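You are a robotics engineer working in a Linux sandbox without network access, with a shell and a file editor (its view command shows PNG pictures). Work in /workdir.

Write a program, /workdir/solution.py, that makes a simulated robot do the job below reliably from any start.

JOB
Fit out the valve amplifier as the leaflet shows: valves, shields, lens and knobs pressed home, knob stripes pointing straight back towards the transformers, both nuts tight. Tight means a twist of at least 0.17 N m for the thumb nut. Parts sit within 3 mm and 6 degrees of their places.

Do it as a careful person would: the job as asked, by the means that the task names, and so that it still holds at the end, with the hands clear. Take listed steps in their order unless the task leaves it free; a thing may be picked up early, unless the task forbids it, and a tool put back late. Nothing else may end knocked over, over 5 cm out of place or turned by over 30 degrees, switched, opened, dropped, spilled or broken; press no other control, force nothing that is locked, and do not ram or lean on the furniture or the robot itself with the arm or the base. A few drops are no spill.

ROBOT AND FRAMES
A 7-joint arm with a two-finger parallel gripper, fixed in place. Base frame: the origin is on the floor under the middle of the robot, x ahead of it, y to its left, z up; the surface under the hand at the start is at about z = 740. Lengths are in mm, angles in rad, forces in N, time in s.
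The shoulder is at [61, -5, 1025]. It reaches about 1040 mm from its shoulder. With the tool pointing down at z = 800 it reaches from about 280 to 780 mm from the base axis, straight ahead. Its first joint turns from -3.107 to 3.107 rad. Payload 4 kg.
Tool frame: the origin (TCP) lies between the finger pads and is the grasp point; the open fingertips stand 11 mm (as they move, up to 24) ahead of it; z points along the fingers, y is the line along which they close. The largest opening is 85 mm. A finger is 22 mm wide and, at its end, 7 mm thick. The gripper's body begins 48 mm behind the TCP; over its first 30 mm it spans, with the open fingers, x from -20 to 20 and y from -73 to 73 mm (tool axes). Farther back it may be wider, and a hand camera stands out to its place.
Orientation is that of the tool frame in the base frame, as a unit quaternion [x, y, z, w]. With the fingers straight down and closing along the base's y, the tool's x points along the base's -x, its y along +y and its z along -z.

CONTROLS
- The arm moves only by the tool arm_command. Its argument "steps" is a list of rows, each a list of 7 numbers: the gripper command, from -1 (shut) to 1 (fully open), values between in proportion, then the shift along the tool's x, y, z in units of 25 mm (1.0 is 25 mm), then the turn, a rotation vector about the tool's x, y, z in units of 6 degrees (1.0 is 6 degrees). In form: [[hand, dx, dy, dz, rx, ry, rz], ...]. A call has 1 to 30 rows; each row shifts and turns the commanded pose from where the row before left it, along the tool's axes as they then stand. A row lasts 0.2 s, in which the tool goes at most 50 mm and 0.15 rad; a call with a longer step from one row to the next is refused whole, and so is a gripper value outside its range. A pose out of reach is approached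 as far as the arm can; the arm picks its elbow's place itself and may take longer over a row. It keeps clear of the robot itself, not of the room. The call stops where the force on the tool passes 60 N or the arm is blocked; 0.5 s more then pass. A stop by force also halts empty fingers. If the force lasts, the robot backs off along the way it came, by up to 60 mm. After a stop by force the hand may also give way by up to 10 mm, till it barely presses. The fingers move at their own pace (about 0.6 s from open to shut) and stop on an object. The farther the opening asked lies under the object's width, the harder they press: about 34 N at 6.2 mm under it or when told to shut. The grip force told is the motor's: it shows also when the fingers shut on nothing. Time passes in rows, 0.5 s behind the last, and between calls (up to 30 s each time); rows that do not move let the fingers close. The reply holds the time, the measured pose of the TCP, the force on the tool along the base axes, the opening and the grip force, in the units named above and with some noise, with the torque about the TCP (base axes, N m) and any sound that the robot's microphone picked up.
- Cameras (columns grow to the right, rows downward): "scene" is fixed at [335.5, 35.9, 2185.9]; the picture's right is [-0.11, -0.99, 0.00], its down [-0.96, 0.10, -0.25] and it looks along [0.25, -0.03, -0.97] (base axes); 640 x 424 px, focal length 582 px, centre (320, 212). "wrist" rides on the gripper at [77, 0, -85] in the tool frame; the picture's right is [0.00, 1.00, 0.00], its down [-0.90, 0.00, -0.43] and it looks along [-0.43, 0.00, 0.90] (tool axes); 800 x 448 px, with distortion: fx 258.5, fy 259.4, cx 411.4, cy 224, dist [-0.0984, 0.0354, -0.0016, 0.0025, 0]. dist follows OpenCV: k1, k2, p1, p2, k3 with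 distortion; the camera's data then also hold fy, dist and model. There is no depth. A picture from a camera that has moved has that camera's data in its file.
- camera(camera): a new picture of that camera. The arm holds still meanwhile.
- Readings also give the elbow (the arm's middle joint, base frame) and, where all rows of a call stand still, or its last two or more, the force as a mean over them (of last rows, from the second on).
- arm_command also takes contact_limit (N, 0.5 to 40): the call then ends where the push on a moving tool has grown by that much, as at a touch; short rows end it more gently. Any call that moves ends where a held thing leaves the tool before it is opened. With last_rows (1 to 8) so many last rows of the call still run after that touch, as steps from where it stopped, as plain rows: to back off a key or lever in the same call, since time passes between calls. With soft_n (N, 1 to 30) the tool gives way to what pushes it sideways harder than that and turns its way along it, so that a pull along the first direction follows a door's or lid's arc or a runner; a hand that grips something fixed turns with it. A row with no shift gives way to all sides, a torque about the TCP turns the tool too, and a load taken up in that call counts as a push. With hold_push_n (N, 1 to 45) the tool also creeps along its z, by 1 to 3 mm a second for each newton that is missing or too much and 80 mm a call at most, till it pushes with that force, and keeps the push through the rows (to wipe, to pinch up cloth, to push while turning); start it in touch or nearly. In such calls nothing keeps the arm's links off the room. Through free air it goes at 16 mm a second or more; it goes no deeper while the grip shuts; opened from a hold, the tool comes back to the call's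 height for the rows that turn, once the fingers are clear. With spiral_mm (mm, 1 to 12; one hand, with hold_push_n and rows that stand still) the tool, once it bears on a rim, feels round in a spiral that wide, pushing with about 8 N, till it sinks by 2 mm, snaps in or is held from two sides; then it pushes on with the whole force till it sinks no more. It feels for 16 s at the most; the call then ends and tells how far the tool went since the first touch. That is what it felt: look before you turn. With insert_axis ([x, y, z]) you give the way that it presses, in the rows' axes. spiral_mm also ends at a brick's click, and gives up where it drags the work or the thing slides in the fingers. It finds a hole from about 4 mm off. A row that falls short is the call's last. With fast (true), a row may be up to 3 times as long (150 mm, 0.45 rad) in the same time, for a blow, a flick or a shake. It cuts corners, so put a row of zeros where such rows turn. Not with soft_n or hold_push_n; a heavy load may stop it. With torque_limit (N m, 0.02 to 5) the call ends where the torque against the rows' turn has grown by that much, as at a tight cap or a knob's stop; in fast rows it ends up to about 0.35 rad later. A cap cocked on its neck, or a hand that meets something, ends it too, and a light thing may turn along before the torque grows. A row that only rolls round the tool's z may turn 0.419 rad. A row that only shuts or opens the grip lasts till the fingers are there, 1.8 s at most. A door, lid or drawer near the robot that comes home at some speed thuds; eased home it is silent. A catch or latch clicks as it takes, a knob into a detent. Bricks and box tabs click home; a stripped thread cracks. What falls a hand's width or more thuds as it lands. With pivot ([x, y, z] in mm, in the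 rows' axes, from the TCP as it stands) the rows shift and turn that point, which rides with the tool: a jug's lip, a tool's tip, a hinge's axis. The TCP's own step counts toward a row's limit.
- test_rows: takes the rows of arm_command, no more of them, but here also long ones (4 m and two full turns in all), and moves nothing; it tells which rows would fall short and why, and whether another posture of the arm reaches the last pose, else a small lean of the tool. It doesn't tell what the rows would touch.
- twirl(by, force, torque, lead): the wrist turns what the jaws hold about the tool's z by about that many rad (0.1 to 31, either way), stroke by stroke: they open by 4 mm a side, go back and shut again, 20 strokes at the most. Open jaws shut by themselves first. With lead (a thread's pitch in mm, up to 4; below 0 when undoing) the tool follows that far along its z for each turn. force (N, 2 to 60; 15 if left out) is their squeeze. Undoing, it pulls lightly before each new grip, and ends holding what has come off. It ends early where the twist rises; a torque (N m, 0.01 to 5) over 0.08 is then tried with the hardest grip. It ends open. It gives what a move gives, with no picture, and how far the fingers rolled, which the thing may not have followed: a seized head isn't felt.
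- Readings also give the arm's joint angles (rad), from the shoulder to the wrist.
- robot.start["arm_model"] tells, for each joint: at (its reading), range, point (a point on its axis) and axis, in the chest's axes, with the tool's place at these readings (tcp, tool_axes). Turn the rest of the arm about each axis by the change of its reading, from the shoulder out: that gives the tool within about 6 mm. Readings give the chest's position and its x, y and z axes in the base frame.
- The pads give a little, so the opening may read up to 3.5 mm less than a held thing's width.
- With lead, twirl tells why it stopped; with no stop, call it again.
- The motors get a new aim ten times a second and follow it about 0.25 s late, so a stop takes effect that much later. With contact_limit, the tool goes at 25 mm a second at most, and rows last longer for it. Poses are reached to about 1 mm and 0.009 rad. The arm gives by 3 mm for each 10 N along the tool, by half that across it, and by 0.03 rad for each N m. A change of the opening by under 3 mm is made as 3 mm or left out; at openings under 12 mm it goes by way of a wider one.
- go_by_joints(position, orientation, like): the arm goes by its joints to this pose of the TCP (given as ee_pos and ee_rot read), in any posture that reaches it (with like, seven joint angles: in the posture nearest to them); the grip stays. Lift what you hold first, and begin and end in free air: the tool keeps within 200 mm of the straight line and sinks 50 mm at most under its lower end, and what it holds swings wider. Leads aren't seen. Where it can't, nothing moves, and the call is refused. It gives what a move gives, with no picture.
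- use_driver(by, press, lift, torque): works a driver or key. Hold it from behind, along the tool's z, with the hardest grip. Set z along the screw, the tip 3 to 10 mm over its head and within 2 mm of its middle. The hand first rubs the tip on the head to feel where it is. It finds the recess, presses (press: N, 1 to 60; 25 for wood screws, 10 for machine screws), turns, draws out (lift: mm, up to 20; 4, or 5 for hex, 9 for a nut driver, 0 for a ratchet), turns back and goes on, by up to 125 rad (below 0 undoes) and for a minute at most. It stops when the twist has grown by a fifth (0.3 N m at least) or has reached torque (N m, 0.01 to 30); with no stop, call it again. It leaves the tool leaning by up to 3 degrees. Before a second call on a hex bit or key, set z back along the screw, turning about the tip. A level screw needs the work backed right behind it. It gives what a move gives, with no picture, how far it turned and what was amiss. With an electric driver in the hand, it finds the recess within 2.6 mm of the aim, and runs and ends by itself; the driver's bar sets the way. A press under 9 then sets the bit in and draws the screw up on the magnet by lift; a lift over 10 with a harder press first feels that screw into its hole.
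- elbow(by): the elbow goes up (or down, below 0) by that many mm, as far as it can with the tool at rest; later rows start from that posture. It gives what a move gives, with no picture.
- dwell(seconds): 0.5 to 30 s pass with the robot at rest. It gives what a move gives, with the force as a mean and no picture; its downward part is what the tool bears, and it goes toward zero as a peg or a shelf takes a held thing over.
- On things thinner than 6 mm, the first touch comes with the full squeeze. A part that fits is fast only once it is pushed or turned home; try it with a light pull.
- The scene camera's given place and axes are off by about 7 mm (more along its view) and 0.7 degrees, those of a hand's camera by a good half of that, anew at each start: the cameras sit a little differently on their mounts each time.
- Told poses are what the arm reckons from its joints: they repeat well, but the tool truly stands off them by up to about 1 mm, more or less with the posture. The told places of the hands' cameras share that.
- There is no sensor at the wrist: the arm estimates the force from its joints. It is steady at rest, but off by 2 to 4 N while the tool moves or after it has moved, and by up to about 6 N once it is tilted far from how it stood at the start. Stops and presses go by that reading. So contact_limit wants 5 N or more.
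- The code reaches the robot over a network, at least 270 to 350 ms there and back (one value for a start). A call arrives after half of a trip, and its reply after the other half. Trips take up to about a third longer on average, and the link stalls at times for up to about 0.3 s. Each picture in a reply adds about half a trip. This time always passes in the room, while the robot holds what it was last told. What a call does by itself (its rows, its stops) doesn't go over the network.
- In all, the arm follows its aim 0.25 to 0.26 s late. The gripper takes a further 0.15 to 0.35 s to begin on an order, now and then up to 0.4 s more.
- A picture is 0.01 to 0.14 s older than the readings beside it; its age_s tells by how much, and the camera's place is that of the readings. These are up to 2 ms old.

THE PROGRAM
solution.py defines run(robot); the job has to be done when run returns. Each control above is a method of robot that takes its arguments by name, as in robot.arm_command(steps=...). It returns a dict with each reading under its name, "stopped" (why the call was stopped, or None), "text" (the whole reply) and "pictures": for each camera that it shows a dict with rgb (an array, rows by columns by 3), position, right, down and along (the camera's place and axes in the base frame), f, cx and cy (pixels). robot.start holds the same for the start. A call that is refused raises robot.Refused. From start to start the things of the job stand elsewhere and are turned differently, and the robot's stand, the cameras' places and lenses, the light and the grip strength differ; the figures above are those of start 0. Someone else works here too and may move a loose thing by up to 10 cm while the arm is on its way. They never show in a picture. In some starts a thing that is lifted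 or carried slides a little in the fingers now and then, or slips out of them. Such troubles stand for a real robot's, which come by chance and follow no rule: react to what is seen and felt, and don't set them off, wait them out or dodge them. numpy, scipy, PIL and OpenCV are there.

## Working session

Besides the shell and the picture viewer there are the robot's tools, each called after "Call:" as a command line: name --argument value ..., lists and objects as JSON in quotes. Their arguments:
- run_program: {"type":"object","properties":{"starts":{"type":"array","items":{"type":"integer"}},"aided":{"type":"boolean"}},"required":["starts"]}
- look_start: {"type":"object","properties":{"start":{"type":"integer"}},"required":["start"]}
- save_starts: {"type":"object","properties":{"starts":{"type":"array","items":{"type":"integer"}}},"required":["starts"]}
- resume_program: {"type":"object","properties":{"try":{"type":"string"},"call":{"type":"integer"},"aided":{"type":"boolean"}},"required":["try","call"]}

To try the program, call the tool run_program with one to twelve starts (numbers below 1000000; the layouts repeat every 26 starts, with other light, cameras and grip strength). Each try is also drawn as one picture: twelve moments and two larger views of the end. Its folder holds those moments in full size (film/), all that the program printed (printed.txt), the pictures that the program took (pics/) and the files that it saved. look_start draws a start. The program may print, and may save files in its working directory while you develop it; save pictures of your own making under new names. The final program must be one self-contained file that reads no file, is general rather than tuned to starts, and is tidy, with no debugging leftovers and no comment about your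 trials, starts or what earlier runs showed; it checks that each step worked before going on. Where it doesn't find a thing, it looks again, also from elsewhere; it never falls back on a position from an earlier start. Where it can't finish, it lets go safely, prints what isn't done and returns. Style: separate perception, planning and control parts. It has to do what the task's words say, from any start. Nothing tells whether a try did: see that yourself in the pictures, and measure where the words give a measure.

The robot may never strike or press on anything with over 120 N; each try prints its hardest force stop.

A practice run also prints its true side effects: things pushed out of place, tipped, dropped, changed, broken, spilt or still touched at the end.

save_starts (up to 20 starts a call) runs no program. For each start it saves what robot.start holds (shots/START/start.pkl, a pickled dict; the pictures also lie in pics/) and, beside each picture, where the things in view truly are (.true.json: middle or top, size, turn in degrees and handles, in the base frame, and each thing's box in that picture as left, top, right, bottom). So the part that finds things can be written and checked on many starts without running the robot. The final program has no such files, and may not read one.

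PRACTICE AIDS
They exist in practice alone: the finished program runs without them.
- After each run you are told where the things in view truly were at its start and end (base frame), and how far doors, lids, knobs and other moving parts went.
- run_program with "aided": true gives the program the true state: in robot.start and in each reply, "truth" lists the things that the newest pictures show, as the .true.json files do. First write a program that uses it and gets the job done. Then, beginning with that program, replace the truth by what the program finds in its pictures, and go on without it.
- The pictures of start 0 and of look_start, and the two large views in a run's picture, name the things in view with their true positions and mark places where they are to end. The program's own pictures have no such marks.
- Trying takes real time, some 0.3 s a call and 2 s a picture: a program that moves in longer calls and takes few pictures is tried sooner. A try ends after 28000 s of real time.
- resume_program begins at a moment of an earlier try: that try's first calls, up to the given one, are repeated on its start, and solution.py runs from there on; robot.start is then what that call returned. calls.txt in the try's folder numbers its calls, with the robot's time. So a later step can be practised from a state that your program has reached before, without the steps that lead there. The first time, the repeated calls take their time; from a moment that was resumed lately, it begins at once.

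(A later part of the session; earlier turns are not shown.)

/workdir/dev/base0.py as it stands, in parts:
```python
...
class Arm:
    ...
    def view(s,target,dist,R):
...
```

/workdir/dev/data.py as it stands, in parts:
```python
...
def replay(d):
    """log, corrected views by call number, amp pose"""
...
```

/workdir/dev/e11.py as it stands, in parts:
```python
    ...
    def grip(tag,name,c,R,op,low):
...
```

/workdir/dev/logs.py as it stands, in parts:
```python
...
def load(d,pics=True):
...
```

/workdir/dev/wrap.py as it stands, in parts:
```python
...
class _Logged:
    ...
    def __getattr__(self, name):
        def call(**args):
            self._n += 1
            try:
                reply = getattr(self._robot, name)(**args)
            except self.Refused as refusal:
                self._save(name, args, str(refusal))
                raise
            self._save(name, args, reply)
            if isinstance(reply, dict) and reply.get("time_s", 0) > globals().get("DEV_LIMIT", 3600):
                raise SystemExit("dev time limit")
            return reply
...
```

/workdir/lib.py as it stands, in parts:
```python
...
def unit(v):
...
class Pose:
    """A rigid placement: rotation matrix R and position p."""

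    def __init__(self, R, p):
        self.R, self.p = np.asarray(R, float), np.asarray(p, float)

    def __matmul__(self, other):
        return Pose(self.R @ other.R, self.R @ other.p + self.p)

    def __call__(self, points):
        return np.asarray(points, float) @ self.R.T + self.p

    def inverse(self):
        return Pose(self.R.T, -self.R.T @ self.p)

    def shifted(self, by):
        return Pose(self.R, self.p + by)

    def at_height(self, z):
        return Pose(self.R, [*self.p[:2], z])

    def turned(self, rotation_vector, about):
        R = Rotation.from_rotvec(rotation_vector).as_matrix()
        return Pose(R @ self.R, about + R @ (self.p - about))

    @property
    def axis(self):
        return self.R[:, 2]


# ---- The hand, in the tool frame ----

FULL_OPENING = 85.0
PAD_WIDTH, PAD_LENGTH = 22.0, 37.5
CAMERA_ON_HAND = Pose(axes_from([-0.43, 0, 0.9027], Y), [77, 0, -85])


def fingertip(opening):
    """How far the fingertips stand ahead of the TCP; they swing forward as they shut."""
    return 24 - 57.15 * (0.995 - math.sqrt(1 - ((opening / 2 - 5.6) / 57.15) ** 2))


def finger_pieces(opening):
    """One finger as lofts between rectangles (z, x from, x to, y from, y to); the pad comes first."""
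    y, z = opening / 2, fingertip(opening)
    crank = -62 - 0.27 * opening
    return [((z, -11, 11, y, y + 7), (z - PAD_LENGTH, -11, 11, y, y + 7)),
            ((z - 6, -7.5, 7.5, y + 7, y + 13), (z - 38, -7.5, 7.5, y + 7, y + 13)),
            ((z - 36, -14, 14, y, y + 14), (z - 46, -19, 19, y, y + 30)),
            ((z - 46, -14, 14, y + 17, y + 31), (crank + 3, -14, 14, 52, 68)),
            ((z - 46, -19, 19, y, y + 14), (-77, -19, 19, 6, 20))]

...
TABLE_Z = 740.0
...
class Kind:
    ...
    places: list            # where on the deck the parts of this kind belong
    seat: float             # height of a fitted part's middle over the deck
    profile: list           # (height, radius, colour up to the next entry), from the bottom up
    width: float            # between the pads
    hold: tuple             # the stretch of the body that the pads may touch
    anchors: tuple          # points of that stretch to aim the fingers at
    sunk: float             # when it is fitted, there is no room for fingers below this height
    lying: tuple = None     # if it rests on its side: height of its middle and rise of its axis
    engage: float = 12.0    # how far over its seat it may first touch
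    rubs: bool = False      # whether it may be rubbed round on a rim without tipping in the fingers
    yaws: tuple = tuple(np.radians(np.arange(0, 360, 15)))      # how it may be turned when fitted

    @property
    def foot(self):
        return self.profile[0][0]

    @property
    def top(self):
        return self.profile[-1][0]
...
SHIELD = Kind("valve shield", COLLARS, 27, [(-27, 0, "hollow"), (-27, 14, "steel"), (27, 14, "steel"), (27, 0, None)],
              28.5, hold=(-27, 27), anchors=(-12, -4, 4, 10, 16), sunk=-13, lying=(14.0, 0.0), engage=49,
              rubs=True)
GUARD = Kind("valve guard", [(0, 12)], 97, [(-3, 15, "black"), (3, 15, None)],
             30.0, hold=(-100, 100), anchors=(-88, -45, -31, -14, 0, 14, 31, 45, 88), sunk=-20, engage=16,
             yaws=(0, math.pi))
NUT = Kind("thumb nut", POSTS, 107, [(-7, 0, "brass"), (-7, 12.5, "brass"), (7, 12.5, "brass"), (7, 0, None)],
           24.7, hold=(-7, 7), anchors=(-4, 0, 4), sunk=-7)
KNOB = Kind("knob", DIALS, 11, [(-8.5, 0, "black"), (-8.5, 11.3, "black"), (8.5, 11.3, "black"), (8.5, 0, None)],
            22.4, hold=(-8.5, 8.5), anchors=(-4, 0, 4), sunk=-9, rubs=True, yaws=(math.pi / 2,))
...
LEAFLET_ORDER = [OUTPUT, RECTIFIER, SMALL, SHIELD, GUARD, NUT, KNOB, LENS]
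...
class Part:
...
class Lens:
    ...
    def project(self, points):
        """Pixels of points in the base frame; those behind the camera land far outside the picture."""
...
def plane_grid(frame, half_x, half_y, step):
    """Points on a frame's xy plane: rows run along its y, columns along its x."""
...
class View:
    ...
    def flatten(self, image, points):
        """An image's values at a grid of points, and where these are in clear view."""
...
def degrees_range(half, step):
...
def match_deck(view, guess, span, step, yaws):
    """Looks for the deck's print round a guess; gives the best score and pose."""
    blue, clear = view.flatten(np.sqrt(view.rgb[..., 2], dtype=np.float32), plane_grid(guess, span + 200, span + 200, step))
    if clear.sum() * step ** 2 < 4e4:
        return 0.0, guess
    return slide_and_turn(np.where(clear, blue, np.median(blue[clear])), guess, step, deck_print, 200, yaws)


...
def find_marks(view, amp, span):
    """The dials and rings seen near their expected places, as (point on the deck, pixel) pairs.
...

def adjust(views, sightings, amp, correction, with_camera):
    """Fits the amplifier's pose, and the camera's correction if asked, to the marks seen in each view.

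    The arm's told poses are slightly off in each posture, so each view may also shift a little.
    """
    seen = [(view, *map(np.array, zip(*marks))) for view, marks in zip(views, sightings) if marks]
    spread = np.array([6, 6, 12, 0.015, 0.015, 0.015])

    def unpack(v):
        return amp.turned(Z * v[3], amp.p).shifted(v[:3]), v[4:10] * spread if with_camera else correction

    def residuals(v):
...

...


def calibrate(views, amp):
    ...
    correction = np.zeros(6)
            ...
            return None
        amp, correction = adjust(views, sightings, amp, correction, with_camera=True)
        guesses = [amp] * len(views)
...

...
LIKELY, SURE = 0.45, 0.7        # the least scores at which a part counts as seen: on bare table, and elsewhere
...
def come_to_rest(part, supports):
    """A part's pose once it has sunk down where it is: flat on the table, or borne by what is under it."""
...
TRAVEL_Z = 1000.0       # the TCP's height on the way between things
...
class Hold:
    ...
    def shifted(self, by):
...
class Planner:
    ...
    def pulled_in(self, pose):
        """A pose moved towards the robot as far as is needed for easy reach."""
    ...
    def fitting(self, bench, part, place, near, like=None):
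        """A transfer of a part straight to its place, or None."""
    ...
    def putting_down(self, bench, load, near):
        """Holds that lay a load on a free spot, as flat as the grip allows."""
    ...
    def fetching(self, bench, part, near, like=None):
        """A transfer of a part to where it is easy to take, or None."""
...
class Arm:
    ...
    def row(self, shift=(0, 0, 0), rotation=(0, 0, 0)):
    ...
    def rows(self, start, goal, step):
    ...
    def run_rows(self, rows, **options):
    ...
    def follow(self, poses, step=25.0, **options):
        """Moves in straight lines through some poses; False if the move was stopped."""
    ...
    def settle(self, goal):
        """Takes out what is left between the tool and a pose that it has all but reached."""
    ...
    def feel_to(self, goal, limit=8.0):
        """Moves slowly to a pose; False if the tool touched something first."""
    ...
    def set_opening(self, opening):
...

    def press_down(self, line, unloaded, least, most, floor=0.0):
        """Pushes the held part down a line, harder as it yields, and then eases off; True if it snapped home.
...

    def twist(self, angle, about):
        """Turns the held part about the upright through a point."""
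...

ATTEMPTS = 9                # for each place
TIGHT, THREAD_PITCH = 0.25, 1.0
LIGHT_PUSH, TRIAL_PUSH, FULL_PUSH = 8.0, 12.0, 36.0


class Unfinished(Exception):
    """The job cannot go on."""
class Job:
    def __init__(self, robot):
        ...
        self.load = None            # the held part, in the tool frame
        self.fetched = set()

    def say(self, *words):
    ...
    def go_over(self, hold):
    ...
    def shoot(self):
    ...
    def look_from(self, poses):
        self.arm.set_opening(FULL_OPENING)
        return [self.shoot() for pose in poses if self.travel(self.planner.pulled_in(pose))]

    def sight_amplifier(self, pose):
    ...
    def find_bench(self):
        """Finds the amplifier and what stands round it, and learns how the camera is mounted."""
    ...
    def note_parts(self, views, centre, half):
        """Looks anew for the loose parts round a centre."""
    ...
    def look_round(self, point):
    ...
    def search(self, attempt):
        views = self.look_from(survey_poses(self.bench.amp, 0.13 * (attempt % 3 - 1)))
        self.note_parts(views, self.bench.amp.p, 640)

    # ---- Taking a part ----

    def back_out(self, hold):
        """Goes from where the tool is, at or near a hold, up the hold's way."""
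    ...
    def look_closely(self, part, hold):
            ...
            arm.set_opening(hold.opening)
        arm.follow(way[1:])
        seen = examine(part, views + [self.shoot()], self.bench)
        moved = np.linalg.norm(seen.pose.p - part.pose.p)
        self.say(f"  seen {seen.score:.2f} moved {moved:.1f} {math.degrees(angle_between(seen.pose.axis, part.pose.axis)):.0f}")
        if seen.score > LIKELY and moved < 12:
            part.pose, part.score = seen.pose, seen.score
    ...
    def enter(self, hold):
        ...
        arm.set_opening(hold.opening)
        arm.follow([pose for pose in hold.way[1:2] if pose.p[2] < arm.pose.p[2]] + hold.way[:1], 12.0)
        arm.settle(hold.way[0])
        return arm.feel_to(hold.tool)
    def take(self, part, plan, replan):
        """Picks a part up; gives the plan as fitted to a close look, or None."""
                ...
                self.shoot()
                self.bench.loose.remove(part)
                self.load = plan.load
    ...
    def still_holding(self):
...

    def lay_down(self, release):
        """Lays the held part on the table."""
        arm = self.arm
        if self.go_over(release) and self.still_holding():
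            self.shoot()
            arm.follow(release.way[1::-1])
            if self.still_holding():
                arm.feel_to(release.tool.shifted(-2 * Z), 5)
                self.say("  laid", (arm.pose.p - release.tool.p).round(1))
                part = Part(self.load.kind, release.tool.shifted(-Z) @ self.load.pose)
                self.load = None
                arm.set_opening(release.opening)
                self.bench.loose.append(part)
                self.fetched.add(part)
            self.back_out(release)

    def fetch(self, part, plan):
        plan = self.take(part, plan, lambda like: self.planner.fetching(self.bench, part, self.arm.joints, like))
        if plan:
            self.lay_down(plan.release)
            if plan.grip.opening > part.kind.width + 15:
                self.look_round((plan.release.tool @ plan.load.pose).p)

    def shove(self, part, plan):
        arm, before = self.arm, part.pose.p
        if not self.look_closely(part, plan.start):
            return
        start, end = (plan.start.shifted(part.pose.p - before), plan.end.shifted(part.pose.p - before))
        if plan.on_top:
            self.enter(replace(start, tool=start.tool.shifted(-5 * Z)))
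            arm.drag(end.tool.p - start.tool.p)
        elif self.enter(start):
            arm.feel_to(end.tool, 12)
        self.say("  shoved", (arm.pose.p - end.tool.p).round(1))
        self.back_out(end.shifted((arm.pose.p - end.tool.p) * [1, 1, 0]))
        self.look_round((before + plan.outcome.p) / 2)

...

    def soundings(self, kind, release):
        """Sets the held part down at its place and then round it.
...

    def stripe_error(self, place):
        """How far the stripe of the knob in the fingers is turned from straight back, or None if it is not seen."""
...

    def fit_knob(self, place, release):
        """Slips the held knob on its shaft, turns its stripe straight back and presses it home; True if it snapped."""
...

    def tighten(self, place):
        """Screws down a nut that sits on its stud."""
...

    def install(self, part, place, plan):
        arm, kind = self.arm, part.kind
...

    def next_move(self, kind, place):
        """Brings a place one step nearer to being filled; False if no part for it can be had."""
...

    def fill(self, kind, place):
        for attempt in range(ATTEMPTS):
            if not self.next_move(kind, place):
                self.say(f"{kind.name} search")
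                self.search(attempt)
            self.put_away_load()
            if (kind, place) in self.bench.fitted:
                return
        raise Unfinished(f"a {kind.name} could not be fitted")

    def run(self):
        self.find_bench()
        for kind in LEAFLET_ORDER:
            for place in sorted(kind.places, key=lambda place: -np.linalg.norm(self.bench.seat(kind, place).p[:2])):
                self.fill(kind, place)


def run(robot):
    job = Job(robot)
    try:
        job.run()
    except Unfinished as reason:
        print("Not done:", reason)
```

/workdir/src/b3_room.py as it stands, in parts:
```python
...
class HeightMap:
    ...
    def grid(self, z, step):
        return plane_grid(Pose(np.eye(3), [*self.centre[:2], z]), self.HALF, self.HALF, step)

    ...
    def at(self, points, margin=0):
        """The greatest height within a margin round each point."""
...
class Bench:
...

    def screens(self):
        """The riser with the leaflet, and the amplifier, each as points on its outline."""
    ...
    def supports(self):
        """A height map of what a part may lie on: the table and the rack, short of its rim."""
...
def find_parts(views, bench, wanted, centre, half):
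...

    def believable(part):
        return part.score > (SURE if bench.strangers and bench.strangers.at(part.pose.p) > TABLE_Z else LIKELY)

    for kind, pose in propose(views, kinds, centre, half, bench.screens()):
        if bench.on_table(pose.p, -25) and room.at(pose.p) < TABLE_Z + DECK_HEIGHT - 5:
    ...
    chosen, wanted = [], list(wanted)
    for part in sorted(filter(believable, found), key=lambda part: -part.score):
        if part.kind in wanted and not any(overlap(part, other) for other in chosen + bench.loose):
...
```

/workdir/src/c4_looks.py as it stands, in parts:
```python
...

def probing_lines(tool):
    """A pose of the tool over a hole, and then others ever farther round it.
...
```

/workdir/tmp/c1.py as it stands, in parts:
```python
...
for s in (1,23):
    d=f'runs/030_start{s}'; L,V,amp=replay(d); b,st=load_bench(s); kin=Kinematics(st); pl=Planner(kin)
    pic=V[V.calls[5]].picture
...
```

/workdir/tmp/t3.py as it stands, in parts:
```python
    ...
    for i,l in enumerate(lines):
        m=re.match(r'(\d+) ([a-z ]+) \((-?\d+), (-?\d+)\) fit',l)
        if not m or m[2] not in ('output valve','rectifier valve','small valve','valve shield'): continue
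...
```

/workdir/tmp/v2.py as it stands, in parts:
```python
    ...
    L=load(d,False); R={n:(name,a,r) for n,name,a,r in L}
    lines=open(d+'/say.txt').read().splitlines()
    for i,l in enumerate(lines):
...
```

```bash
cd /workdir && python - <<'EOF'
def sub(f,a,b,n=1):
    s=open(f).read(); assert s.count(a)==n,(f,a,s.count(a)); open(f,'w').write(s.replace(a,b))
def between(f,a,b,new):
    s=open(f).read(); i=s.index(a); j=s.index(b,i) if b else len(s); open(f,'w').write(s[:i]+new+s[j:])
sub('src/a3_parts.py','''    engage: float = 12.0    # how far over its seat it may first touch
    rubs: bool = False      # whether it may be rubbed round on a rim without tipping in the fingers
''','''    rise: float = 22.0      # how far over its seat it is well clear of all that stands there
    rim: float = 12.0       # how far over its seat it stands if it just misses
    play: float = 1.8       # the spacing of tries that are sure to hit its hole or stud
    tries: int = 12
    rubs: bool = False      # whether it may be rubbed round on a rim without harm
''')
sub('src/a3_parts.py','''
    @property
    def rise(self):
        return self.engage + 10
''','')
sub('src/a3_parts.py','''lying=(14.0, 0.0), engage=49,
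              rubs=True)''','''lying=(14.0, 0.0), rise=59,
              play=1.2, tries=25)''')
sub('src/a3_parts.py','''sunk=-20, engage=16,
             yaws=(0, math.pi))''','''sunk=-20, rise=26, rim=16,
             tries=25, yaws=(0, math.pi))''')
sub('src/a3_parts.py','anchors=(-4, 0, 4), sunk=-7)','anchors=(-4, 0, 4), sunk=-7, tries=25)')
between('src/c4_looks.py','def probing_lines',None,'''def probing_lines(tool, kind):
    """A pose of the tool over a part's place, and then others ever farther round it.

    The pads centre a part between them, so the poses spread less that way.
    """
    across = unit(tool.R[:, 1] * [1, 1, 0])
    spots = [(i + j % 2 / 2, 0.8 * j) for i in range(-4, 5) for j in range(-2, 3)]
    spots.sort(key=lambda spot: math.hypot(spot[0], 1.3 * spot[1]))
    return [tool.shifted(kind.play * (x * np.cross(across, Z) + y * across)) for x, y in spots[:kind.tries]]
''')
between('src/d_control.py','    def press_down','    def twist','''    @property
    def snapped(self):
        return "snap" in self.sounds

    def press_down(self, line, unloaded, least, most, floor):
        """Pushes the held part down a line, harder as it yields, till it snaps home; then eases off.

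        The arm bends under a push, so each short step also steers the tool back to the line.
        """
        aim, touch = self.pose, self.pose.p[2]
        for _ in range(16):
            step = line.at_height(self.pose.p[2] - 3)
            aim = aim @ self.pose.inverse() @ step
            if not self.follow([step]):
                return
            enough = min(least + 8 * (touch - self.pose.p[2]), most)
            if self.snapped or self.force[2] - unloaded > enough or self.pose.p[2] < floor:
                break
        self.say("   push", round(self.force[2] - unloaded), round(touch - self.pose.p[2], 1))
        self.run_rows(self.rows(aim, self.pose, 25.0))

    def spiral_in(self, width, force):
        """Feels round on a rim for the hole, and presses the held part into it."""
        self.run_rows([self.row()] * 2, hold_push_n=force, spiral_mm=width, insert_axis=(-Z @ self.pose.R).tolist())

''')
between('src/e_job.py','    def soundings','    def stripe_error','''    def soundings(self, kind, lines):
        """Sets the held part down along one upright line of the tool after another.

        Yields the line, the force read in free air, and how far over its seat the part stands.
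        """
        arm, seat = self.arm, lines[0].p[2]
        hover, arm.sounds = arm.pose.p[2], ""
        for line in lines:
            arm.follow([arm.pose.at_height(hover), line.at_height(hover)])
            arm.settle(line.at_height(hover))
            unloaded = arm.force[2]
            arm.feel_to(line.at_height(seat - 8), 6)
            self.say("  touch", (arm.pose.p - lines[0].p).round(1))
            if not self.still_holding():
                return
            yield line, unloaded, arm.pose.p[2] - seat
            hover = max(seat + kind.rim + 5, arm.pose.p[2] + 4)

    def press_home(self, kind, release):
        """Finds the hole or the collar under the held part and presses it home; True if it snapped."""
        arm, seat, bottomed = self.arm, release.p[2], 0
        spirals = [4, 6, 8] if kind.rubs else []
        for line, unloaded, short in self.soundings(kind, probing_lines(release, kind)):
            arm.press_down(line, unloaded, FULL_PUSH if short < 5 else TRIAL_PUSH, FULL_PUSH, seat - MOST_SLIDE)
            self.say("  press", (arm.pose.p - release.p).round(1), arm.snapped)
            if spirals and not arm.snapped and arm.pose.p[2] > seat + 6:
                arm.spiral_in(spirals.pop(0), SPIRAL_PUSH)
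                self.say("  spiral", (arm.pose.p - release.p).round(1), arm.snapped)
            bottomed += arm.pose.p[2] < seat + 5
            if arm.snapped or bottomed == 2 or arm.pose.p[2] < seat - 0.7 * MOST_SLIDE:
                break
        return arm.snapped

    def set_on_studs(self, kind, release):
        """Lowers the held guard or nut over the studs; True if it went down over them."""
        arm, lines, highest = self.arm, probing_lines(release, kind), None
        for line, unloaded, short in self.soundings(kind, lines[:7] + lines):
            if highest is None or short < highest - 0.5:
                arm.press_down(line, unloaded, LIGHT_PUSH, LIGHT_PUSH, release.p[2] - 4)
                short = arm.pose.p[2] - release.p[2]
                self.say("  press", (self.arm.pose.p - release.p).round(1), False)
            highest = max(short, highest or short)
            if short < (4 if kind is GUARD else max(7.5, highest - 3)):
                return True
        return False

''')
between('src/e_job.py','    def fit_knob','    def tighten','''    def slip_on_shaft(self, release):
        """Finds the shaft under the held knob; gives the force read in free air, or None if it is not found."""
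        arm, on_shaft, spirals = self.arm, release.p[2] + 6, [4, 6, 8]
        for line, unloaded, _ in self.soundings(KNOB, probing_lines(release, KNOB)):
            if arm.pose.p[2] > on_shaft:
                arm.press_down(line, unloaded, LIGHT_PUSH, LIGHT_PUSH, on_shaft)
                self.say("  press", (arm.pose.p - release.p).round(1), False)
            if arm.pose.p[2] > on_shaft and spirals:
                arm.spiral_in(spirals.pop(0), LIGHT_PUSH)
                self.say("  spiral", (arm.pose.p - release.p).round(1), arm.snapped)
            if arm.pose.p[2] <= on_shaft:
                return unloaded
        return None

    def fit_knob(self, place, release):
        """Slips the held knob on its shaft, turns its stripe straight back and presses it home; True if it snapped."""
        arm, shaft = self.arm, self.bench.seat(KNOB, place).p
        error = self.stripe_error(place)
        unloaded = None if error is None else self.slip_on_shaft(release.turned(-Z * error, shaft))
        if unloaded is None:
            return False
        for _ in range(4):
            error = self.stripe_error(place)
            if abs(error or 0) < math.radians(1.7):
                break
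            arm.twist(-error, shaft)
        if not arm.snapped:
            arm.press_down(arm.pose, unloaded, FULL_PUSH, FULL_PUSH, release.p[2] - MOST_SLIDE)
        self.say("  press", (arm.pose.p - release.p).round(1), arm.snapped)
        return arm.snapped

''')
sub('src/e_job.py','''ATTEMPTS = 9                # for each place
TIGHT, THREAD_PITCH = 0.25, 1.0
LIGHT_PUSH, TRIAL_PUSH, FULL_PUSH = 8.0, 12.0, 36.0
''','''ATTEMPTS = 14               # for each place
TIGHT = 0.25                # N m
THREAD_PITCH = 1.0
LIGHT_PUSH, TRIAL_PUSH, SPIRAL_PUSH, FULL_PUSH = 8.0, 12.0, 28.0, 36.0
MOST_SLIDE = 12.0           # how far a part may give way in the fingers while it is pressed
''')
EOF
dev/build.sh lib.py; cat > tmp/a1.py <<'EOF'
import sys,glob,re,time; sys.path.insert(0,'.')
from dev.data import *
for s in map(int,sys.argv[1:]):
    d=f'runs/030_start{s}'; L,V,amp=replay(d); out=[]
    lines=open(d+'/say.txt').read().splitlines()
    for i,l in enumerate(lines):
        m=re.match(r'(\d+) ([a-z ]+) \((-?\d+), (-?\d+)\) fit',l)
        if not m: continue
        rest=list(itertools.takewhile(lambda x:x.split(' ',1)[1].startswith(' '),lines[i+1:-1]))
        t=[x for x in rest if ' touch [' in x]
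        if not t: continue
        n=int(t[0].split()[0]); c=[c for c in V.calls if c<n][-3 if m[2]=='knob' else -2]
        t0=time.time(); sc,p=match_deck(V[c],amp,120,4.0,degrees_range(20,4)); marks=find_marks(V[c],amp,4.0)
        res=[np.linalg.norm(V[c].lens.project(amp(a))-b) for a,b in marks]
        out.append(f'{m[2][:3]} {sc:.2f}/{np.linalg.norm(p.p-amp.p):.0f} m{len(marks)}'); del V[c]
    print(s,round(time.time()-t0,2),' | '.join(out))
EOF
python tmp/a1.py 0 2 5 7 8 10 23
```

```text
0 0.07 out 0.54/8 m0 | out 0.49/4 m0 | rec 0.48/4 m0 | rec 0.46/5 m2 | sma 0.58/1 m2 | sma 0.41/114 m0 | sma 0.54/4 m1 | val 0.31/56 m0 | val 0.54/1 m0 | val 0.39/3 m0 | val 0.48/71 m3 | thu 0.40/99 m0 | thu 0.35/50 m0 | kno 0.50/57 m4 | kno 0.49/33 m3 | kno 0.48/26 m2 | kno 0.45/50 m1 | lam 0.42/95 m0
2 0.09 out 0.54/1 m3 | out 0.45/5 m3 | rec 0.48/1 m0 | sma 0.43/53 m1 | sma 0.35/54 m0 | sma 0.45/4 m4 | val 0.40/2 m1 | val 0.32/3 m0 | val 0.40/5 m1 | val 0.46/66 m3 | thu 0.53/53 m4 | thu 0.47/46 m2 | kno 0.39/51 m4 | kno 0.47/40 m3 | kno 0.47/91 m2 | kno 0.45/43 m1 | lam 0.44/55 m0
5 0.08 out 0.49/2 m0 | out 0.44/3 m3 | rec 0.45/14 m0 | sma 0.44/1 m2 | sma 0.42/7 m0 | sma 0.39/6 m0 | val 0.34/144 m0 | val 0.46/5 m0 | val 0.31/70 m0 | val 0.45/65 m2 | thu 0.42/84 m1 | thu 0.44/64 m4 | kno 0.47/59 m4 | kno 0.49/69 m3 | kno 0.51/75 m2 | kno 0.30/87 m1 | lam 0.45/2 m0
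7 0.08 out 0.40/135 m0 | out 0.48/7 m0 | rec 0.47/5 m0 | sma 0.37/65 m0 | sma 0.50/1 m2 | sma 0.55/5 m2 | val 0.55/1 m3 | val 0.47/2 m3 | val 0.46/2 m2 | val 0.42/85 m4 | thu 0.42/66 m3 | thu 0.38/119 m0 | kno 0.48/31 m4 | kno 0.44/56 m3 | kno 0.45/44 m2 | kno 0.46/41 m1 | lam 0.44/55 m0
8 0.07 out 0.60/1 m3 | out 0.39/16 m0 | rec 0.51/4 m1 | sma 0.40/9 m0 | sma 0.30/48 m0 | sma 0.34/61 m0 | val 0.40/1 m1 | val 0.52/2 m0 | val 0.37/6 m0 | val 0.41/58 m2 | thu 0.31/29 m0 | thu 0.35/26 m1 | kno 0.43/70 m4 | kno 0.46/42 m3 | kno 0.45/42 m2 | kno 0.45/29 m1 | lam 0.39/118 m0
10 0.08 out 0.29/6 m0 | out 0.41/100 m0 | rec 0.49/6 m0 | sma 0.40/109 m0 | sma 0.53/1 m2 | sma 0.51/1 m2 | val 0.51/2 m0 | val 0.53/4 m1 | val 0.40/6 m0 | val 0.38/132 m0 | thu 0.49/61 m2 | thu 0.45/122 m0 | kno 0.38/6 m0 | kno 0.52/28 m3 | kno 0.45/28 m2 | kno 0.42/74 m1 | lam 0.44/1 m0
23 0.07 out 0.62/0 m3 | out 0.45/14 m0 | rec 0.34/4 m0 | sma 0.43/6 m0 | sma 0.47/2 m0 | sma 0.36/45 m0 | sma 0.40/2 m0 | val 0.44/3 m0 | val 0.48/2 m1 | val 0.43/1 m0 | val 0.44/36 m1 | thu 0.42/94 m0 | thu 0.39/70 m2 | kno 0.36/7 m2 | kno 0.42/14 m1 | kno 0.36/10 m1 | kno 0.40/2 m0 | lam 0.36/8 m0
```

```bash
cd /workdir && python - <<'EOF'
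def sub(f,a,b,n=1):
    s=open(f).read(); assert s.count(a)==n,(f,a,s.count(a)); open(f,'w').write(s.replace(a,b))
def between(f,a,b,new):
    s=open(f).read(); i=s.index(a); j=s.index(b,i) if b else len(s); open(f,'w').write(s[:i]+new+s[j:])
sub('src/b1_view.py','def adjust(views, sightings, amp, correction, with_camera):','def adjust(views, sightings, amp, correction):')
sub('src/b1_view.py',"pose, and the camera's correction if asked, to","pose and the camera's correction to")
sub('src/b1_view.py',' if with_camera else correction','')
sub('src/b1_view.py',', with_camera=True','')
sub('src/b1_view.py','''    blue, clear = view.flatten(np.sqrt(view.rgb[..., 2], dtype=np.float32), plane_grid(guess, span + 200, span + 200, step))
''','''    grid = plane_grid(guess, span + 200, span + 200, step)
    blue, clear = view.flatten(np.sqrt(view.rgb[..., 2], dtype=np.float32), grid)
''')
sub('src/b3_room.py','''    def screens(self):''','''    def believes(self, part):
        """True if a part shows well enough for where it is seen."""
        return part.score > (SURE if self.strangers and self.strangers.at(part.pose.p) > TABLE_Z else LIKELY)

    def screens(self):''')
sub('src/b3_room.py','''    def believable(part):
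        return part.score > (SURE if bench.strangers and bench.strangers.at(part.pose.p) > TABLE_Z else LIKELY)

''','')
sub('src/b3_room.py','filter(believable, found)','filter(bench.believes, found)')
sub('src/e_job.py','if seen.score > LIKELY and moved < 12:','if self.bench.believes(seen) and moved < 12:')
sub('src/e_job.py','''        arm.follow(way[1:])
        seen =''','''        if not arm.follow(way[1:]):
            self.planner.mishaps.append(hold.tool)
            self.back_out(hold)
            return False
        seen =''')
sub('src/e_job.py','''        arm.follow([pose for pose in hold.way[1:2] if pose.p[2] < arm.pose.p[2]] + hold.way[:1], 12.0)
        arm.settle''','''        if not arm.follow([pose for pose in hold.way[1:2] if pose.p[2] < arm.pose.p[2]] + hold.way[:1], 12.0):
            return False
        arm.settle''')
sub('src/e_job.py','''        self.note_parts(views, self.bench.amp.p, 640)

''','''        self.note_parts(views, self.bench.amp.p, 760)

''')
sub('src/e_job.py','''                self.shoot()
                self.bench.loose.remove(part)''','''                self.bench.loose.remove(part)''')
sub('src/e_job.py','''            self.shoot()
            return plan''','''            return plan''')
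between('src/e_job.py','    def lay_down','    def shove','''    def lay_down(self, release):
        """Lays the held part on the table; True if it was let go there."""
        arm = self.arm
        if not self.go_over(release) or not self.still_holding():
            return False
        lowered = arm.follow(release.way[1::-1])
        if lowered:
            arm.feel_to(release.tool.shifted(-2 * Z), 5)
            self.say("  laid", (arm.pose.p - release.tool.p).round(1))
        laid = self.still_holding() and lowered
        if laid:
            part = Part(self.load.kind, release.tool @ self.load.pose)
            part.pose, self.load = come_to_rest(part, self.bench.supports()), None
            arm.set_opening(release.opening)
            self.bench.loose.append(part)
            self.fetched.add(part)
        self.back_out(release)
        return laid

    def put_away_load(self):
        """Lays the held part, if there is one, on a free spot."""
        releases = self.planner.putting_down(self.bench, self.load, self.arm.joints) if self.still_holding() else ()
        for release in releases:
            if self.lay_down(release):
                self.look_round(release.tool.p)
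            if not self.still_holding():
                break
        if self.load:
            raise Unfinished("there is no room to lay a part down")

    def fetch(self, part, plan):
        plan = self.take(part, plan, lambda like: self.planner.fetching(self.bench, part, self.arm.joints, like))
        if plan and self.lay_down(plan.release) and plan.grip.opening > part.kind.width + 15:
            self.look_round((plan.release.tool @ plan.load.pose).p)

''')
between('src/e_job.py','    def install','    def next_move','''    def seat(self, kind, place, release):
        """Brings the held part from over its place on to it; True if it got there."""
        if not self.arm.follow(release.way[1::-1]):
            return False
        if kind in (GUARD, NUT):
            return self.set_on_studs(kind, release.tool)
        return self.fit_knob(place, release.tool) if kind is KNOB else self.press_home(kind, release.tool)

    def install(self, part, place, plan):
        arm, kind = self.arm, part.kind
        plan = self.take(part, plan, lambda like: self.planner.fitting(self.bench, part, place, arm.joints, like))
        if not plan or not self.go_over(plan.release) or not self.still_holding():
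            return
        seated = self.seat(kind, place, plan.release)
        if seated:
            self.bench.fitted[kind, place] = Part(kind, plan.release.tool @ plan.load.pose)
            self.load = None
            arm.set_opening(plan.release.opening)
        elif self.still_holding():
            self.planner.mishaps.append(plan.release.tool)
        self.back_out(plan.release)
        if seated and kind is NUT:
            self.tighten(place)

    # ---- The whole job ----

''')
between('src/e_job.py','    def fill(',None,'''    def fill(self, kind, place):
        for attempt in range(ATTEMPTS):
            missing = len(self.bench.missing())
            moved = self.next_move(kind, place)
            self.put_away_load()
            if (kind, place) in self.bench.fitted:
                return
            if not moved or len(self.bench.missing()) > missing:
                self.say(f"{kind.name} search")
                self.search(attempt)
        raise Unfinished(f"a {kind.name} could not be found or fitted")

    def work(self):
        self.find_bench()
        for kind in LEAFLET_ORDER:
            for place in sorted(kind.places, key=lambda place: -np.linalg.norm(self.bench.seat(kind, place).p[:2])):
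                self.fill(kind, place)
                self.to_do.remove(kind)

    def let_go(self):
        """Rises clear of everything and lays down what is still held."""
        self.arm.feel_to(self.planner.pulled_in(self.arm.pose.at_height(max(self.arm.pose.p[2], TRAVEL_Z))), 15)
        self.put_away_load()


def run(robot):
    job = Job(robot)
    for step in (job.work, job.let_go):
        try:
            step()
        except (Unfinished, robot.Refused) as reason:
            print("Stopped:", reason)
    if job.to_do:
        print("Not fitted:", ", ".join(kind.name for kind in job.to_do))
    else:
        print("All parts are fitted and both nuts are tight.")
''')
sub('src/e_job.py','''        self.fetched = set()
''','''        self.fetched = set()        # parts that were laid on a free spot
        self.to_do = [kind for kind in LEAFLET_ORDER for _ in kind.places]
''')
EOF
dev/build.sh lib.py; python -m pyflakes lib.py 2>&1 | head; dev/build.sh solution.py dev/wrap.py; sed -i 's/"DEV_LIMIT", 3600/"DEV_LIMIT", 4200/' dev/wrap.py; dev/build.sh solution.py dev/wrap.py; python -c "import solution"; grep -n "engage\|shoot()" src/*.py | cut -c1-140
```

```text
python3.13: No module named pyflakes
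src/e_job.py:62:        return [self.shoot() for pose in poses if self.travel(self.planner.pulled_in(pose))]
src/e_job.py:120:        views, way = [self.shoot()], stand_off(hold, 65)
src/e_job.py:127:        seen = examine(part, views + [self.shoot()], self.bench)
src/e_job.py:283:        seen = stripe_pose(Pose(seat.R, self.arm.pose(self.load.pose.p)), self.shoot(), 60)
```

Call:
run_program --starts '[1,3,4,6,9,11,12,13]' --aided true

```text
start 1: the program ran to its end; ended at 2015 s after 871 calls; force stops 0; side effects: none; picture: runs/032_start1/film.png
truly, at the start (base frame, mm): valve amplifier middle [725.0, -60.0, 821.0], turned -90.0 degrees; valve guard middle [815.0, -392.0, 757.0], turned -88.0 degrees; small valve middle [854.0, 192.0, 750.0], turned -43.0 degrees; small valve middle [553.0, 13.0, 750.0], turned 120.0 degrees; small valve middle [579.0, -78.0, 750.0], turned 155.0 degrees; output valve middle [772.0, 175.0, 755.0], turned -17.0 degrees; output valve middle [524.0, 366.0, 755.0], turned -174.0 degrees; rectifier valve middle [522.0, 128.0, 758.0], turned 174.0 degrees; valve shield middle [494.0, 245.0, 754.0], turned 81.0 degrees; valve shield middle [804.0, 348.0, 754.0], turned 145.0 degrees; valve shield middle [619.0, 390.0, 754.0], turned -30.0 degrees; amplifier knob middle [570.0, -279.0, 748.0], turned -70.0 degrees; amplifier knob middle [729.0, -341.0, 748.0], turned 6.0 degrees; amplifier knob middle [674.0, -428.0, 748.0], turned 56.0 degrees; amplifier knob middle [628.0, -352.0, 748.0], turned 15.0 degrees; lamp lens middle [581.0, -391.0, 748.0], turned 55.0 degrees
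truly, at the end (base frame, mm): valve amplifier middle [725.0, -60.0, 821.0], turned -90.0 degrees; valve guard middle [737.0, -60.0, 889.0], turned -90.0 degrees; small valve middle [683.0, -105.0, 813.0], turned 147.0 degrees; output valve middle [737.0, 3.0, 829.0], turned 152.0 degrees; output valve middle [737.0, -60.0, 829.0], turned 107.0 degrees; rectifier valve middle [737.0, -122.0, 831.0], turned 92.0 degrees; valve shield middle [683.0, -105.0, 819.0], turned -124.0 degrees; valve shield middle [683.0, 15.0, 819.0], turned 131.0 degrees; valve shield middle [683.0, -45.0, 819.0], turned 176.0 degrees; amplifier knob middle [640.0, -138.0, 803.0], turned -90.0 degrees; amplifier knob middle [640.0, -14.0, 803.0], turned -90.0 degrees; amplifier knob middle [640.0, 48.0, 803.0], turned -90.0 degrees; amplifier knob middle [640.0, -76.0, 803.0], turned -89.0 degrees; lamp lens middle [640.0, -184.0, 802.0], turned 72.0 degrees; thumb nut middle [737.0, -172.0, 899.0], turned 29.0 degrees; thumb nut middle [737.0, 52.0, 899.0], turned 125.0 degrees
All parts are fitted and both nuts are tight.

start 3: the program ran to its end; ended at 1010 s after 400 calls; force stops 0; side effects: none; picture: runs/032_start3/film.png
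truly, at the start (base frame, mm): valve amplifier middle [675.0, -60.0, 821.0], turned -90.0 degrees; valve guard middle [778.0, -416.0, 757.0], turned -92.0 degrees; small valve middle [533.0, 168.0, 750.0], turned 11.0 degrees; small valve middle [618.0, 392.0, 750.0], turned -129.0 degrees; small valve middle [742.0, 312.0, 750.0], turned 143.0 degrees; output valve middle [834.0, 396.0, 755.0], turned 115.0 degrees; output valve middle [776.0, 181.0, 755.0], turned -96.0 degrees; rectifier valve middle [451.0, 279.0, 758.0], turned 25.0 degrees; valve shield middle [786.0, 274.0, 754.0], turned -40.0 degrees; valve shield middle [448.0, 92.0, 754.0], turned -114.0 degrees; valve shield middle [463.0, 24.0, 754.0], turned 16.0 degrees; amplifier knob middle [493.0, -151.0, 748.0], turned -172.0 degrees; amplifier knob middle [606.0, -313.0, 748.0], turned -117.0 degrees; amplifier knob middle [666.0, -374.0, 748.0], turned -171.0 degrees; amplifier knob middle [686.0, -443.0, 748.0], turned -86.0 degrees; lamp lens middle [609.0, -497.0, 748.0], turned 84.0 degrees
truly, at the end (base frame, mm): valve amplifier middle [675.0, -60.0, 821.0], turned -90.0 degrees; valve guard middle [778.0, -416.0, 757.0], turned -92.0 degrees; small valve middle [493.0, 161.0, 750.0], turned -160.0 degrees; small valve middle [618.0, 392.0, 750.0], turned -129.0 degrees; small valve middle [742.0, 312.0, 750.0], turned 143.0 degrees; output valve middle [687.0, 2.0, 829.0], turned -178.0 degrees; output valve middle [689.0, -61.0, 829.0], turned 47.0 degrees; rectifier valve middle [687.0, -122.0, 831.0], turned 91.0 degrees; valve shield middle [786.0, 274.0, 754.0], turned -40.0 degrees; valve shield middle [448.0, 92.0, 754.0], turned -114.0 degrees; valve shield middle [463.0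, 24.0, 754.0], turned 16.0 degrees; amplifier knob middle [493.0, -151.0, 748.0], turned -172.0 degrees; amplifier knob middle [606.0, -313.0, 748.0], turned -117.0 degrees; amplifier knob middle [666.0, -374.0, 748.0], turned -171.0 degrees; amplifier knob middle [686.0, -443.0, 748.0], turned -86.0 degrees; lamp lens middle [609.0, -497.0, 748.0], turned 84.0 degrees
Stopped: a small valve could not be found or fitted
Not fitted: small valve, small valve, small valve, valve shield, valve shield, valve shield, valve guard, thumb nut, thumb nut, knob, knob, knob, knob, lamp lens

start 4: the program ran to its end; ended at 1736 s after 684 calls; force stops 0; side effects: none; picture: runs/032_start4/film.png
truly, at the start (base frame, mm): valve amplifier middle [675.0, -60.0, 821.0], turned -90.0 degrees; valve guard middle [784.0, -393.0, 757.0], turned -81.0 degrees; small valve middle [531.0, 179.0, 750.0], turned -32.0 degrees; small valve middle [387.0, 235.0, 750.0], turned 99.0 degrees; small valve middle [692.0, 191.0, 750.0], turned -27.0 degrees; output valve middle [400.0, 173.0, 755.0], turned -13.0 degrees; output valve middle [466.0, -31.0, 755.0], turned 25.0 degrees; rectifier valve middle [849.0, 244.0, 758.0], turned 32.0 degrees; valve shield middle [748.0, 255.0, 754.0], turned -172.0 degrees; valve shield middle [872.0, 403.0, 754.0], turned 139.0 degrees; valve shield middle [477.0, 103.0, 754.0], turned 2.0 degrees; amplifier knob middle [559.0, -255.0, 748.0], turned 18.0 degrees; amplifier knob middle [673.0, -338.0, 748.0], turned -160.0 degrees; amplifier knob middle [611.0, -395.0, 748.0], turned -77.0 degrees; amplifier knob middle [452.0, -509.0, 748.0], turned -76.0 degrees; lamp lens middle [548.0, -359.0, 748.0], turned -131.0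 degrees
truly, at the end (base frame, mm): valve amplifier middle [675.0, -60.0, 821.0], turned -90.0 degrees; valve guard middle [687.0, -61.0, 889.0], turned -90.0 degrees; small valve middle [633.0, -45.0, 813.0], turned 106.0 degrees; small valve middle [633.0, -105.0, 813.0], turned 155.0 degrees; output valve middle [687.0, -60.0, 829.0], turned 30.0 degrees; output valve middle [687.0, 2.0, 829.0], turned -26.0 degrees; rectifier valve middle [687.0, -122.0, 831.0], turned 63.0 degrees; valve shield middle [633.0, -45.0, 819.0], turned 143.0 degrees; valve shield middle [633.0, 15.0, 819.0], turned 149.0 degrees; valve shield middle [633.0, -105.0, 819.0], turned -154.0 degrees; amplifier knob middle [590.0, -138.0, 803.0], turned -90.0 degrees; amplifier knob middle [590.0, -14.0, 803.0], turned -91.0 degrees; amplifier knob middle [590.0, 48.0, 803.0], turned -90.0 degrees; amplifier knob middle [590.0, -76.0, 803.0], turned -91.0 degrees; lamp lens middle [590.0, -184.0, 802.0], turned -119.0 degrees; thumb nut middle [687.0, -172.0, 899.0], turned 135.0 degrees
All parts are fitted and both nuts are tight.

start 6: the program ran to its end; ended at 1729 s after 705 calls; force stops 0; side effects: none; picture: runs/032_start6/film.png
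truly, at the start (base frame, mm): valve amplifier middle [625.0, -60.0, 821.0], turned -90.0 degrees; valve guard middle [663.0, -413.0, 757.0], turned -82.0 degrees; small valve middle [765.0, 317.0, 750.0], turned -15.0 degrees; small valve middle [478.0, 36.0, 750.0], turned -144.0 degrees; small valve middle [664.0, 359.0, 750.0], turned -57.0 degrees; output valve middle [488.0, 388.0, 755.0], turned -8.0 degrees; output valve middle [658.0, 166.0, 755.0], turned 20.0 degrees; rectifier valve middle [636.0, 279.0, 758.0], turned 5.0 degrees; valve shield middle [351.0, 193.0, 754.0], turned -42.0 degrees; valve shield middle [806.0, 201.0, 754.0], turned -70.0 degrees; valve shield middle [381.0, 55.0, 754.0], turned 150.0 degrees; amplifier knob middle [529.0, -261.0, 748.0], turned -59.0 degrees; amplifier knob middle [484.0, -333.0, 748.0], turned -177.0 degrees; amplifier knob middle [410.0, -358.0, 748.0], turned -133.0 degrees; amplifier knob middle [546.0, -354.0, 748.0], turned 171.0 degrees; lamp lens middle [463.0, -397.0, 748.0], turned 63.0 degrees
truly, at the end (base frame, mm): valve amplifier middle [625.0, -60.0, 821.0], turned -90.0 degrees; valve guard middle [638.0, -60.0, 889.0], turned -90.0 degrees; small valve middle [583.0, -105.0, 813.0], turned 138.0 degrees; small valve middle [583.0, -45.0, 813.0], turned 51.0 degrees; output valve middle [638.0, -60.0, 829.0], turned 107.0 degrees; output valve middle [637.0, 2.0, 829.0], turned -178.0 degrees; rectifier valve middle [638.0, -122.0, 831.0], turned 66.0 degrees; valve shield middle [583.0, -45.0, 819.0], turned 144.0 degrees; valve shield middle [583.0, 15.0, 819.0], turned 104.0 degrees; valve shield middle [583.0, -105.0, 819.0], turned -139.0 degrees; amplifier knob middle [540.0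, -76.0, 803.0], turned -92.0 degrees; amplifier knob middle [540.0, 48.0, 803.0], turned -90.0 degrees; amplifier knob middle [540.0, -138.0, 803.0], turned -90.0 degrees; amplifier knob middle [540.0, -14.0, 803.0], turned -90.0 degrees; lamp lens middle [540.0, -184.0, 802.0], turned 92.0 degrees; thumb nut middle [637.0, -172.0, 899.0], turned 19.0 degrees
All parts are fitted and both nuts are tight.

start 9: the program ran to its end; ended at 2412 s after 958 calls; force stops 0; side effects: none; picture: runs/032_start9/film.png
truly, at the start (base frame, mm): valve amplifier middle [675.0, -10.0, 821.0], turned -90.0 degrees; valve guard middle [734.0, -377.0, 757.0], turned -113.0 degrees; small valve middle [583.0, 430.0, 750.0], turned 101.0 degrees; small valve middle [499.0, 120.0, 750.0], turned 140.0 degrees; small valve middle [479.0, -53.0, 750.0], turned -178.0 degrees; output valve middle [843.0, 338.0, 755.0], turned 86.0 degrees; output valve middle [714.0, 200.0, 755.0], turned 36.0 degrees; rectifier valve middle [440.0, 42.0, 758.0], turned 84.0 degrees; valve shield middle [424.0, 177.0, 754.0], turned 51.0 degrees; valve shield middle [882.0, 247.0, 754.0], turned -133.0 degrees; valve shield middle [788.0, 404.0, 754.0], turned -21.0 degrees; amplifier knob middle [524.0, -224.0, 748.0], turned -81.0 degrees; amplifier knob middle [518.0, -306.0, 748.0], turned -171.0 degrees; amplifier knob middle [529.0, -348.0, 748.0], turned -97.0 degrees; amplifier knob middle [625.0, -448.0, 748.0], turned 40.0 degrees; lamp lens middle [559.0, -422.0, 748.0], turned 176.0 degrees
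truly, at the end (base frame, mm): valve amplifier middle [675.0, -10.0, 821.0], turned -90.0 degrees; valve guard middle [687.0, -10.0, 889.0], turned -90.0 degrees; small valve middle [633.0, -55.0, 813.0], turned 137.0 degrees; output valve middle [687.0, -10.0, 829.0], turned 107.0 degrees; output valve middle [687.0, 52.0, 829.0], turned 122.0 degrees; rectifier valve middle [687.0, -72.0, 831.0], turned 97.0 degrees; valve shield middle [633.0, 65.0, 819.0], turned 120.0 degrees; valve shield middle [633.0, 5.0, 819.0], turned -153.0 degrees; valve shield middle [633.0, -55.0, 819.0], turned -154.0 degrees; amplifier knob middle [590.0, 98.0, 803.0], turned -90.0 degrees; amplifier knob middle [590.0, -88.0, 803.0], turned -91.0 degrees; amplifier knob middle [590.0, 36.0, 803.0], turned -90.0 degrees; amplifier knob middle [590.0, -26.0, 803.0], turned -89.0 degrees; lamp lens middle [590.0, -134.0, 802.0], turned -154.0 degrees; thumb nut middle [687.0, -122.0, 899.0], turned 76.0 degrees; leaflet middle [927.0, -22.0, 983.0], turned -89.0 degrees
All parts are fitted and both nuts are tight.

start 11: the program ran to its end; ended at 1730 s after 674 calls; force stops 0; side effects: none; picture: runs/032_start11/film.png
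truly, at the start (base frame, mm): valve amplifier middle [625.0, -260.0, 821.0], turned -90.0 degrees; valve guard middle [719.0, -603.0, 757.0], turned -71.0 degrees; small valve middle [689.0, 145.0, 750.0], turned 125.0 degrees; small valve middle [596.0, 166.0, 750.0], turned -159.0 degrees; small valve middle [610.0, 218.0, 750.0], turned -166.0 degrees; output valve middle [474.0, 56.0, 755.0], turned 6.0 degrees; output valve middle [667.0, 200.0, 755.0], turned 57.0 degrees; rectifier valve middle [383.0, 85.0, 758.0], turned 139.0 degrees; valve shield middle [767.0, 51.0, 754.0], turned -19.0 degrees; valve shield middle [763.0, 177.0, 754.0], turned 122.0 degrees; valve shield middle [455.0, -114.0, 754.0], turned -55.0 degrees; amplifier knob middle [577.0, -509.0, 748.0], turned -43.0 degrees; amplifier knob middle [520.0, -551.0, 748.0], turned -125.0 degrees; amplifier knob middle [484.0, -637.0, 748.0], turned 61.0 degrees; amplifier knob middle [492.0, -720.0, 748.0], turned -37.0 degrees; lamp lens middle [570.0, -654.0, 748.0], turned 36.0 degrees
truly, at the end (base frame, mm): valve amplifier middle [625.0, -260.0, 821.0], turned -90.0 degrees; valve guard middle [637.0, -260.0, 889.0], turned -90.0 degrees; output valve middle [637.0, -260.0, 829.0], turned 89.0 degrees; output valve middle [639.0, -198.0, 829.0], turned 79.0 degrees; rectifier valve middle [637.0, -322.0, 831.0], turned 88.0 degrees; valve shield middle [583.0, -245.0, 819.0], turned -157.0 degrees; valve shield middle [583.0, -185.0, 819.0], turned 116.0 degrees; valve shield middle [583.0, -305.0, 819.0], turned -166.0 degrees; amplifier knob middle [540.0, -276.0, 803.0], turned -89.0 degrees; amplifier knob middle [540.0, -338.0, 803.0], turned -90.0 degrees; amplifier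 knob middle [540.0, -214.0, 803.0], turned -90.0 degrees; amplifier knob middle [540.0, -152.0, 803.0], turned -88.0 degrees; lamp lens middle [540.0, -384.0, 802.0], turned 35.0 degrees; thumb nut middle [637.0, -372.0, 899.0], turned 80.0 degrees; thumb nut middle [637.0, -148.0, 899.0], turned 71.0 degrees; leaflet middle [877.0, -265.0, 983.0], turned -91.0 degrees
All parts are fitted and both nuts are tight.

start 12: the program ran to its end; ended at 2129 s after 802 calls; force stops 0; side effects: none; picture: runs/032_start12/film.png
truly, at the start (base frame, mm): valve amplifier middle [470.0, -484.0, 821.0], turned -135.0 degrees; valve guard middle [288.0, -810.0, 757.0], turned -118.0 degrees; small valve middle [772.0, -120.0, 750.0], turned -98.0 degrees; small valve middle [827.0, -221.0, 750.0], turned 130.0 degrees; output valve middle [433.0, -92.0, 755.0], turned 151.0 degrees; output valve middle [366.0, -190.0, 755.0], turned 111.0 degrees; rectifier valve middle [691.0, -376.0, 758.0], turned 106.0 degrees; valve shield middle [836.0, -378.0, 754.0], turned 79.0 degrees; valve shield middle [444.0, -248.0, 754.0], turned -49.0 degrees; valve shield middle [403.0, -306.0, 754.0], turned -93.0 degrees; amplifier knob middle [298.0, -304.0, 748.0], turned 74.0 degrees; amplifier knob middle [243.0, -448.0, 748.0], turned -170.0 degrees; amplifier knob middle [215.0, -561.0, 748.0], turned 50.0 degrees; amplifier knob middle [131.0, -752.0, 748.0], turned -155.0 degrees; lamp lens middle [142.0, -649.0, 748.0], turned 147.0 degrees; thumb nut middle [290.0, -391.0, 747.0], turned -24.0 degrees
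truly, at the end (base frame, mm): valve amplifier middle [470.0, -485.0, 821.0], turned -135.0 degrees; valve guard middle [478.0, -494.0, 889.0], turned -135.0 degrees; small valve middle [408.0, -487.0, 813.0], turned 83.0 degrees; small valve middle [451.0, -444.0, 813.0], turned 42.0 degrees; output valve middle [479.0, -493.0, 829.0], turned 62.0 degrees; output valve middle [523.0, -449.0, 829.0], turned 77.0 degrees; rectifier valve middle [435.0, -537.0, 831.0], turned 44.0 degrees; valve shield middle [451.0, -444.0, 819.0], turned 150.0 degrees; valve shield middle [493.0, -402.0, 819.0], turned 72.0 degrees; valve shield middle [409.0, -487.0, 819.0], turned 176.0 degrees; amplifier knob middle [486.0, -348.0, 803.0], turned -134.0 degrees; amplifier knob middle [355.0, -480.0, 803.0], turned -134.0 degrees; amplifier knob middle [443.0, -392.0, 803.0], turned -136.0 degrees; amplifier knob middle [399.0, -436.0, 803.0], turned -133.0 degrees; lamp lens middle [322.0, -512.0, 802.0], turned 161.0 degrees; thumb nut middle [399.0, -572.0, 899.0], turned -43.0 degrees
All parts are fitted and both nuts are tight.

start 13: the program ran to its end; ended at 1634 s after 601 calls; force stops 0; side effects: none; picture: runs/032_start13/film.png
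truly, at the start (base frame, mm): valve amplifier middle [499.0, -55.0, 821.0], turned 177.0 degrees; valve guard middle [693.0, -358.0, 757.0], turned -120.0 degrees; small valve middle [507.0, 102.0, 750.0], turned 3.0 degrees; small valve middle [707.0, 309.0, 750.0], turned -150.0 degrees; small valve middle [558.0, 116.0, 750.0], turned 19.0 degrees; output valve middle [465.0, 439.0, 755.0], turned -101.0 degrees; output valve middle [436.0, 199.0, 755.0], turned 14.0 degrees; rectifier valve middle [487.0, 201.0, 758.0], turned -173.0 degrees; valve shield middle [718.0, 495.0, 754.0], turned 180.0 degrees; valve shield middle [786.0, 382.0, 754.0], turned -25.0 degrees; valve shield middle [447.0, 344.0, 754.0], turned -180.0 degrees; amplifier knob middle [435.0, -233.0, 748.0], turned 87.0 degrees; amplifier knob middle [533.0, -279.0, 748.0], turned -151.0 degrees; amplifier knob middle [565.0, -211.0, 748.0], turned -61.0 degrees; amplifier knob middle [545.0, -412.0, 748.0], turned 4.0 degrees; lamp lens middle [515.0, -467.0, 748.0], turned -84.0 degrees
truly, at the end (base frame, mm): valve amplifier middle [499.0, -55.0, 821.0], turned 177.0 degrees; valve guard middle [499.0, -67.0, 889.0], turned 177.0 degrees; small valve middle [457.0, -10.0, 813.0], turned -2.0 degrees; small valve middle [517.0, -14.0, 813.0], turned 0.0 degrees; output valve middle [498.0, -65.0, 829.0], turned -2.0 degrees; output valve middle [560.0, -70.0, 829.0], turned -30.0 degrees; rectifier valve middle [436.0, -62.0, 831.0], turned 26.0 degrees; valve shield middle [457.0, -10.0, 819.0], turned 100.0 degrees; valve shield middle [516.0, -14.0, 819.0], turned 118.0 degrees; valve shield middle [576.0, -17.0, 819.0], turned 92.0 degrees; amplifier knob middle [612.0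, 24.0, 803.0], turned 177.0 degrees; amplifier knob middle [488.0, 31.0, 803.0], turned 177.0 degrees; amplifier knob middle [550.0, 27.0, 803.0], turned 177.0 degrees; amplifier knob middle [426.0, 35.0, 803.0], turned 177.0 degrees; lamp lens middle [380.0, 37.0, 802.0], turned -27.0 degrees; thumb nut middle [387.0, -60.0, 899.0], turned 34.0 degrees
All parts are fitted and both nuts are tight.
```

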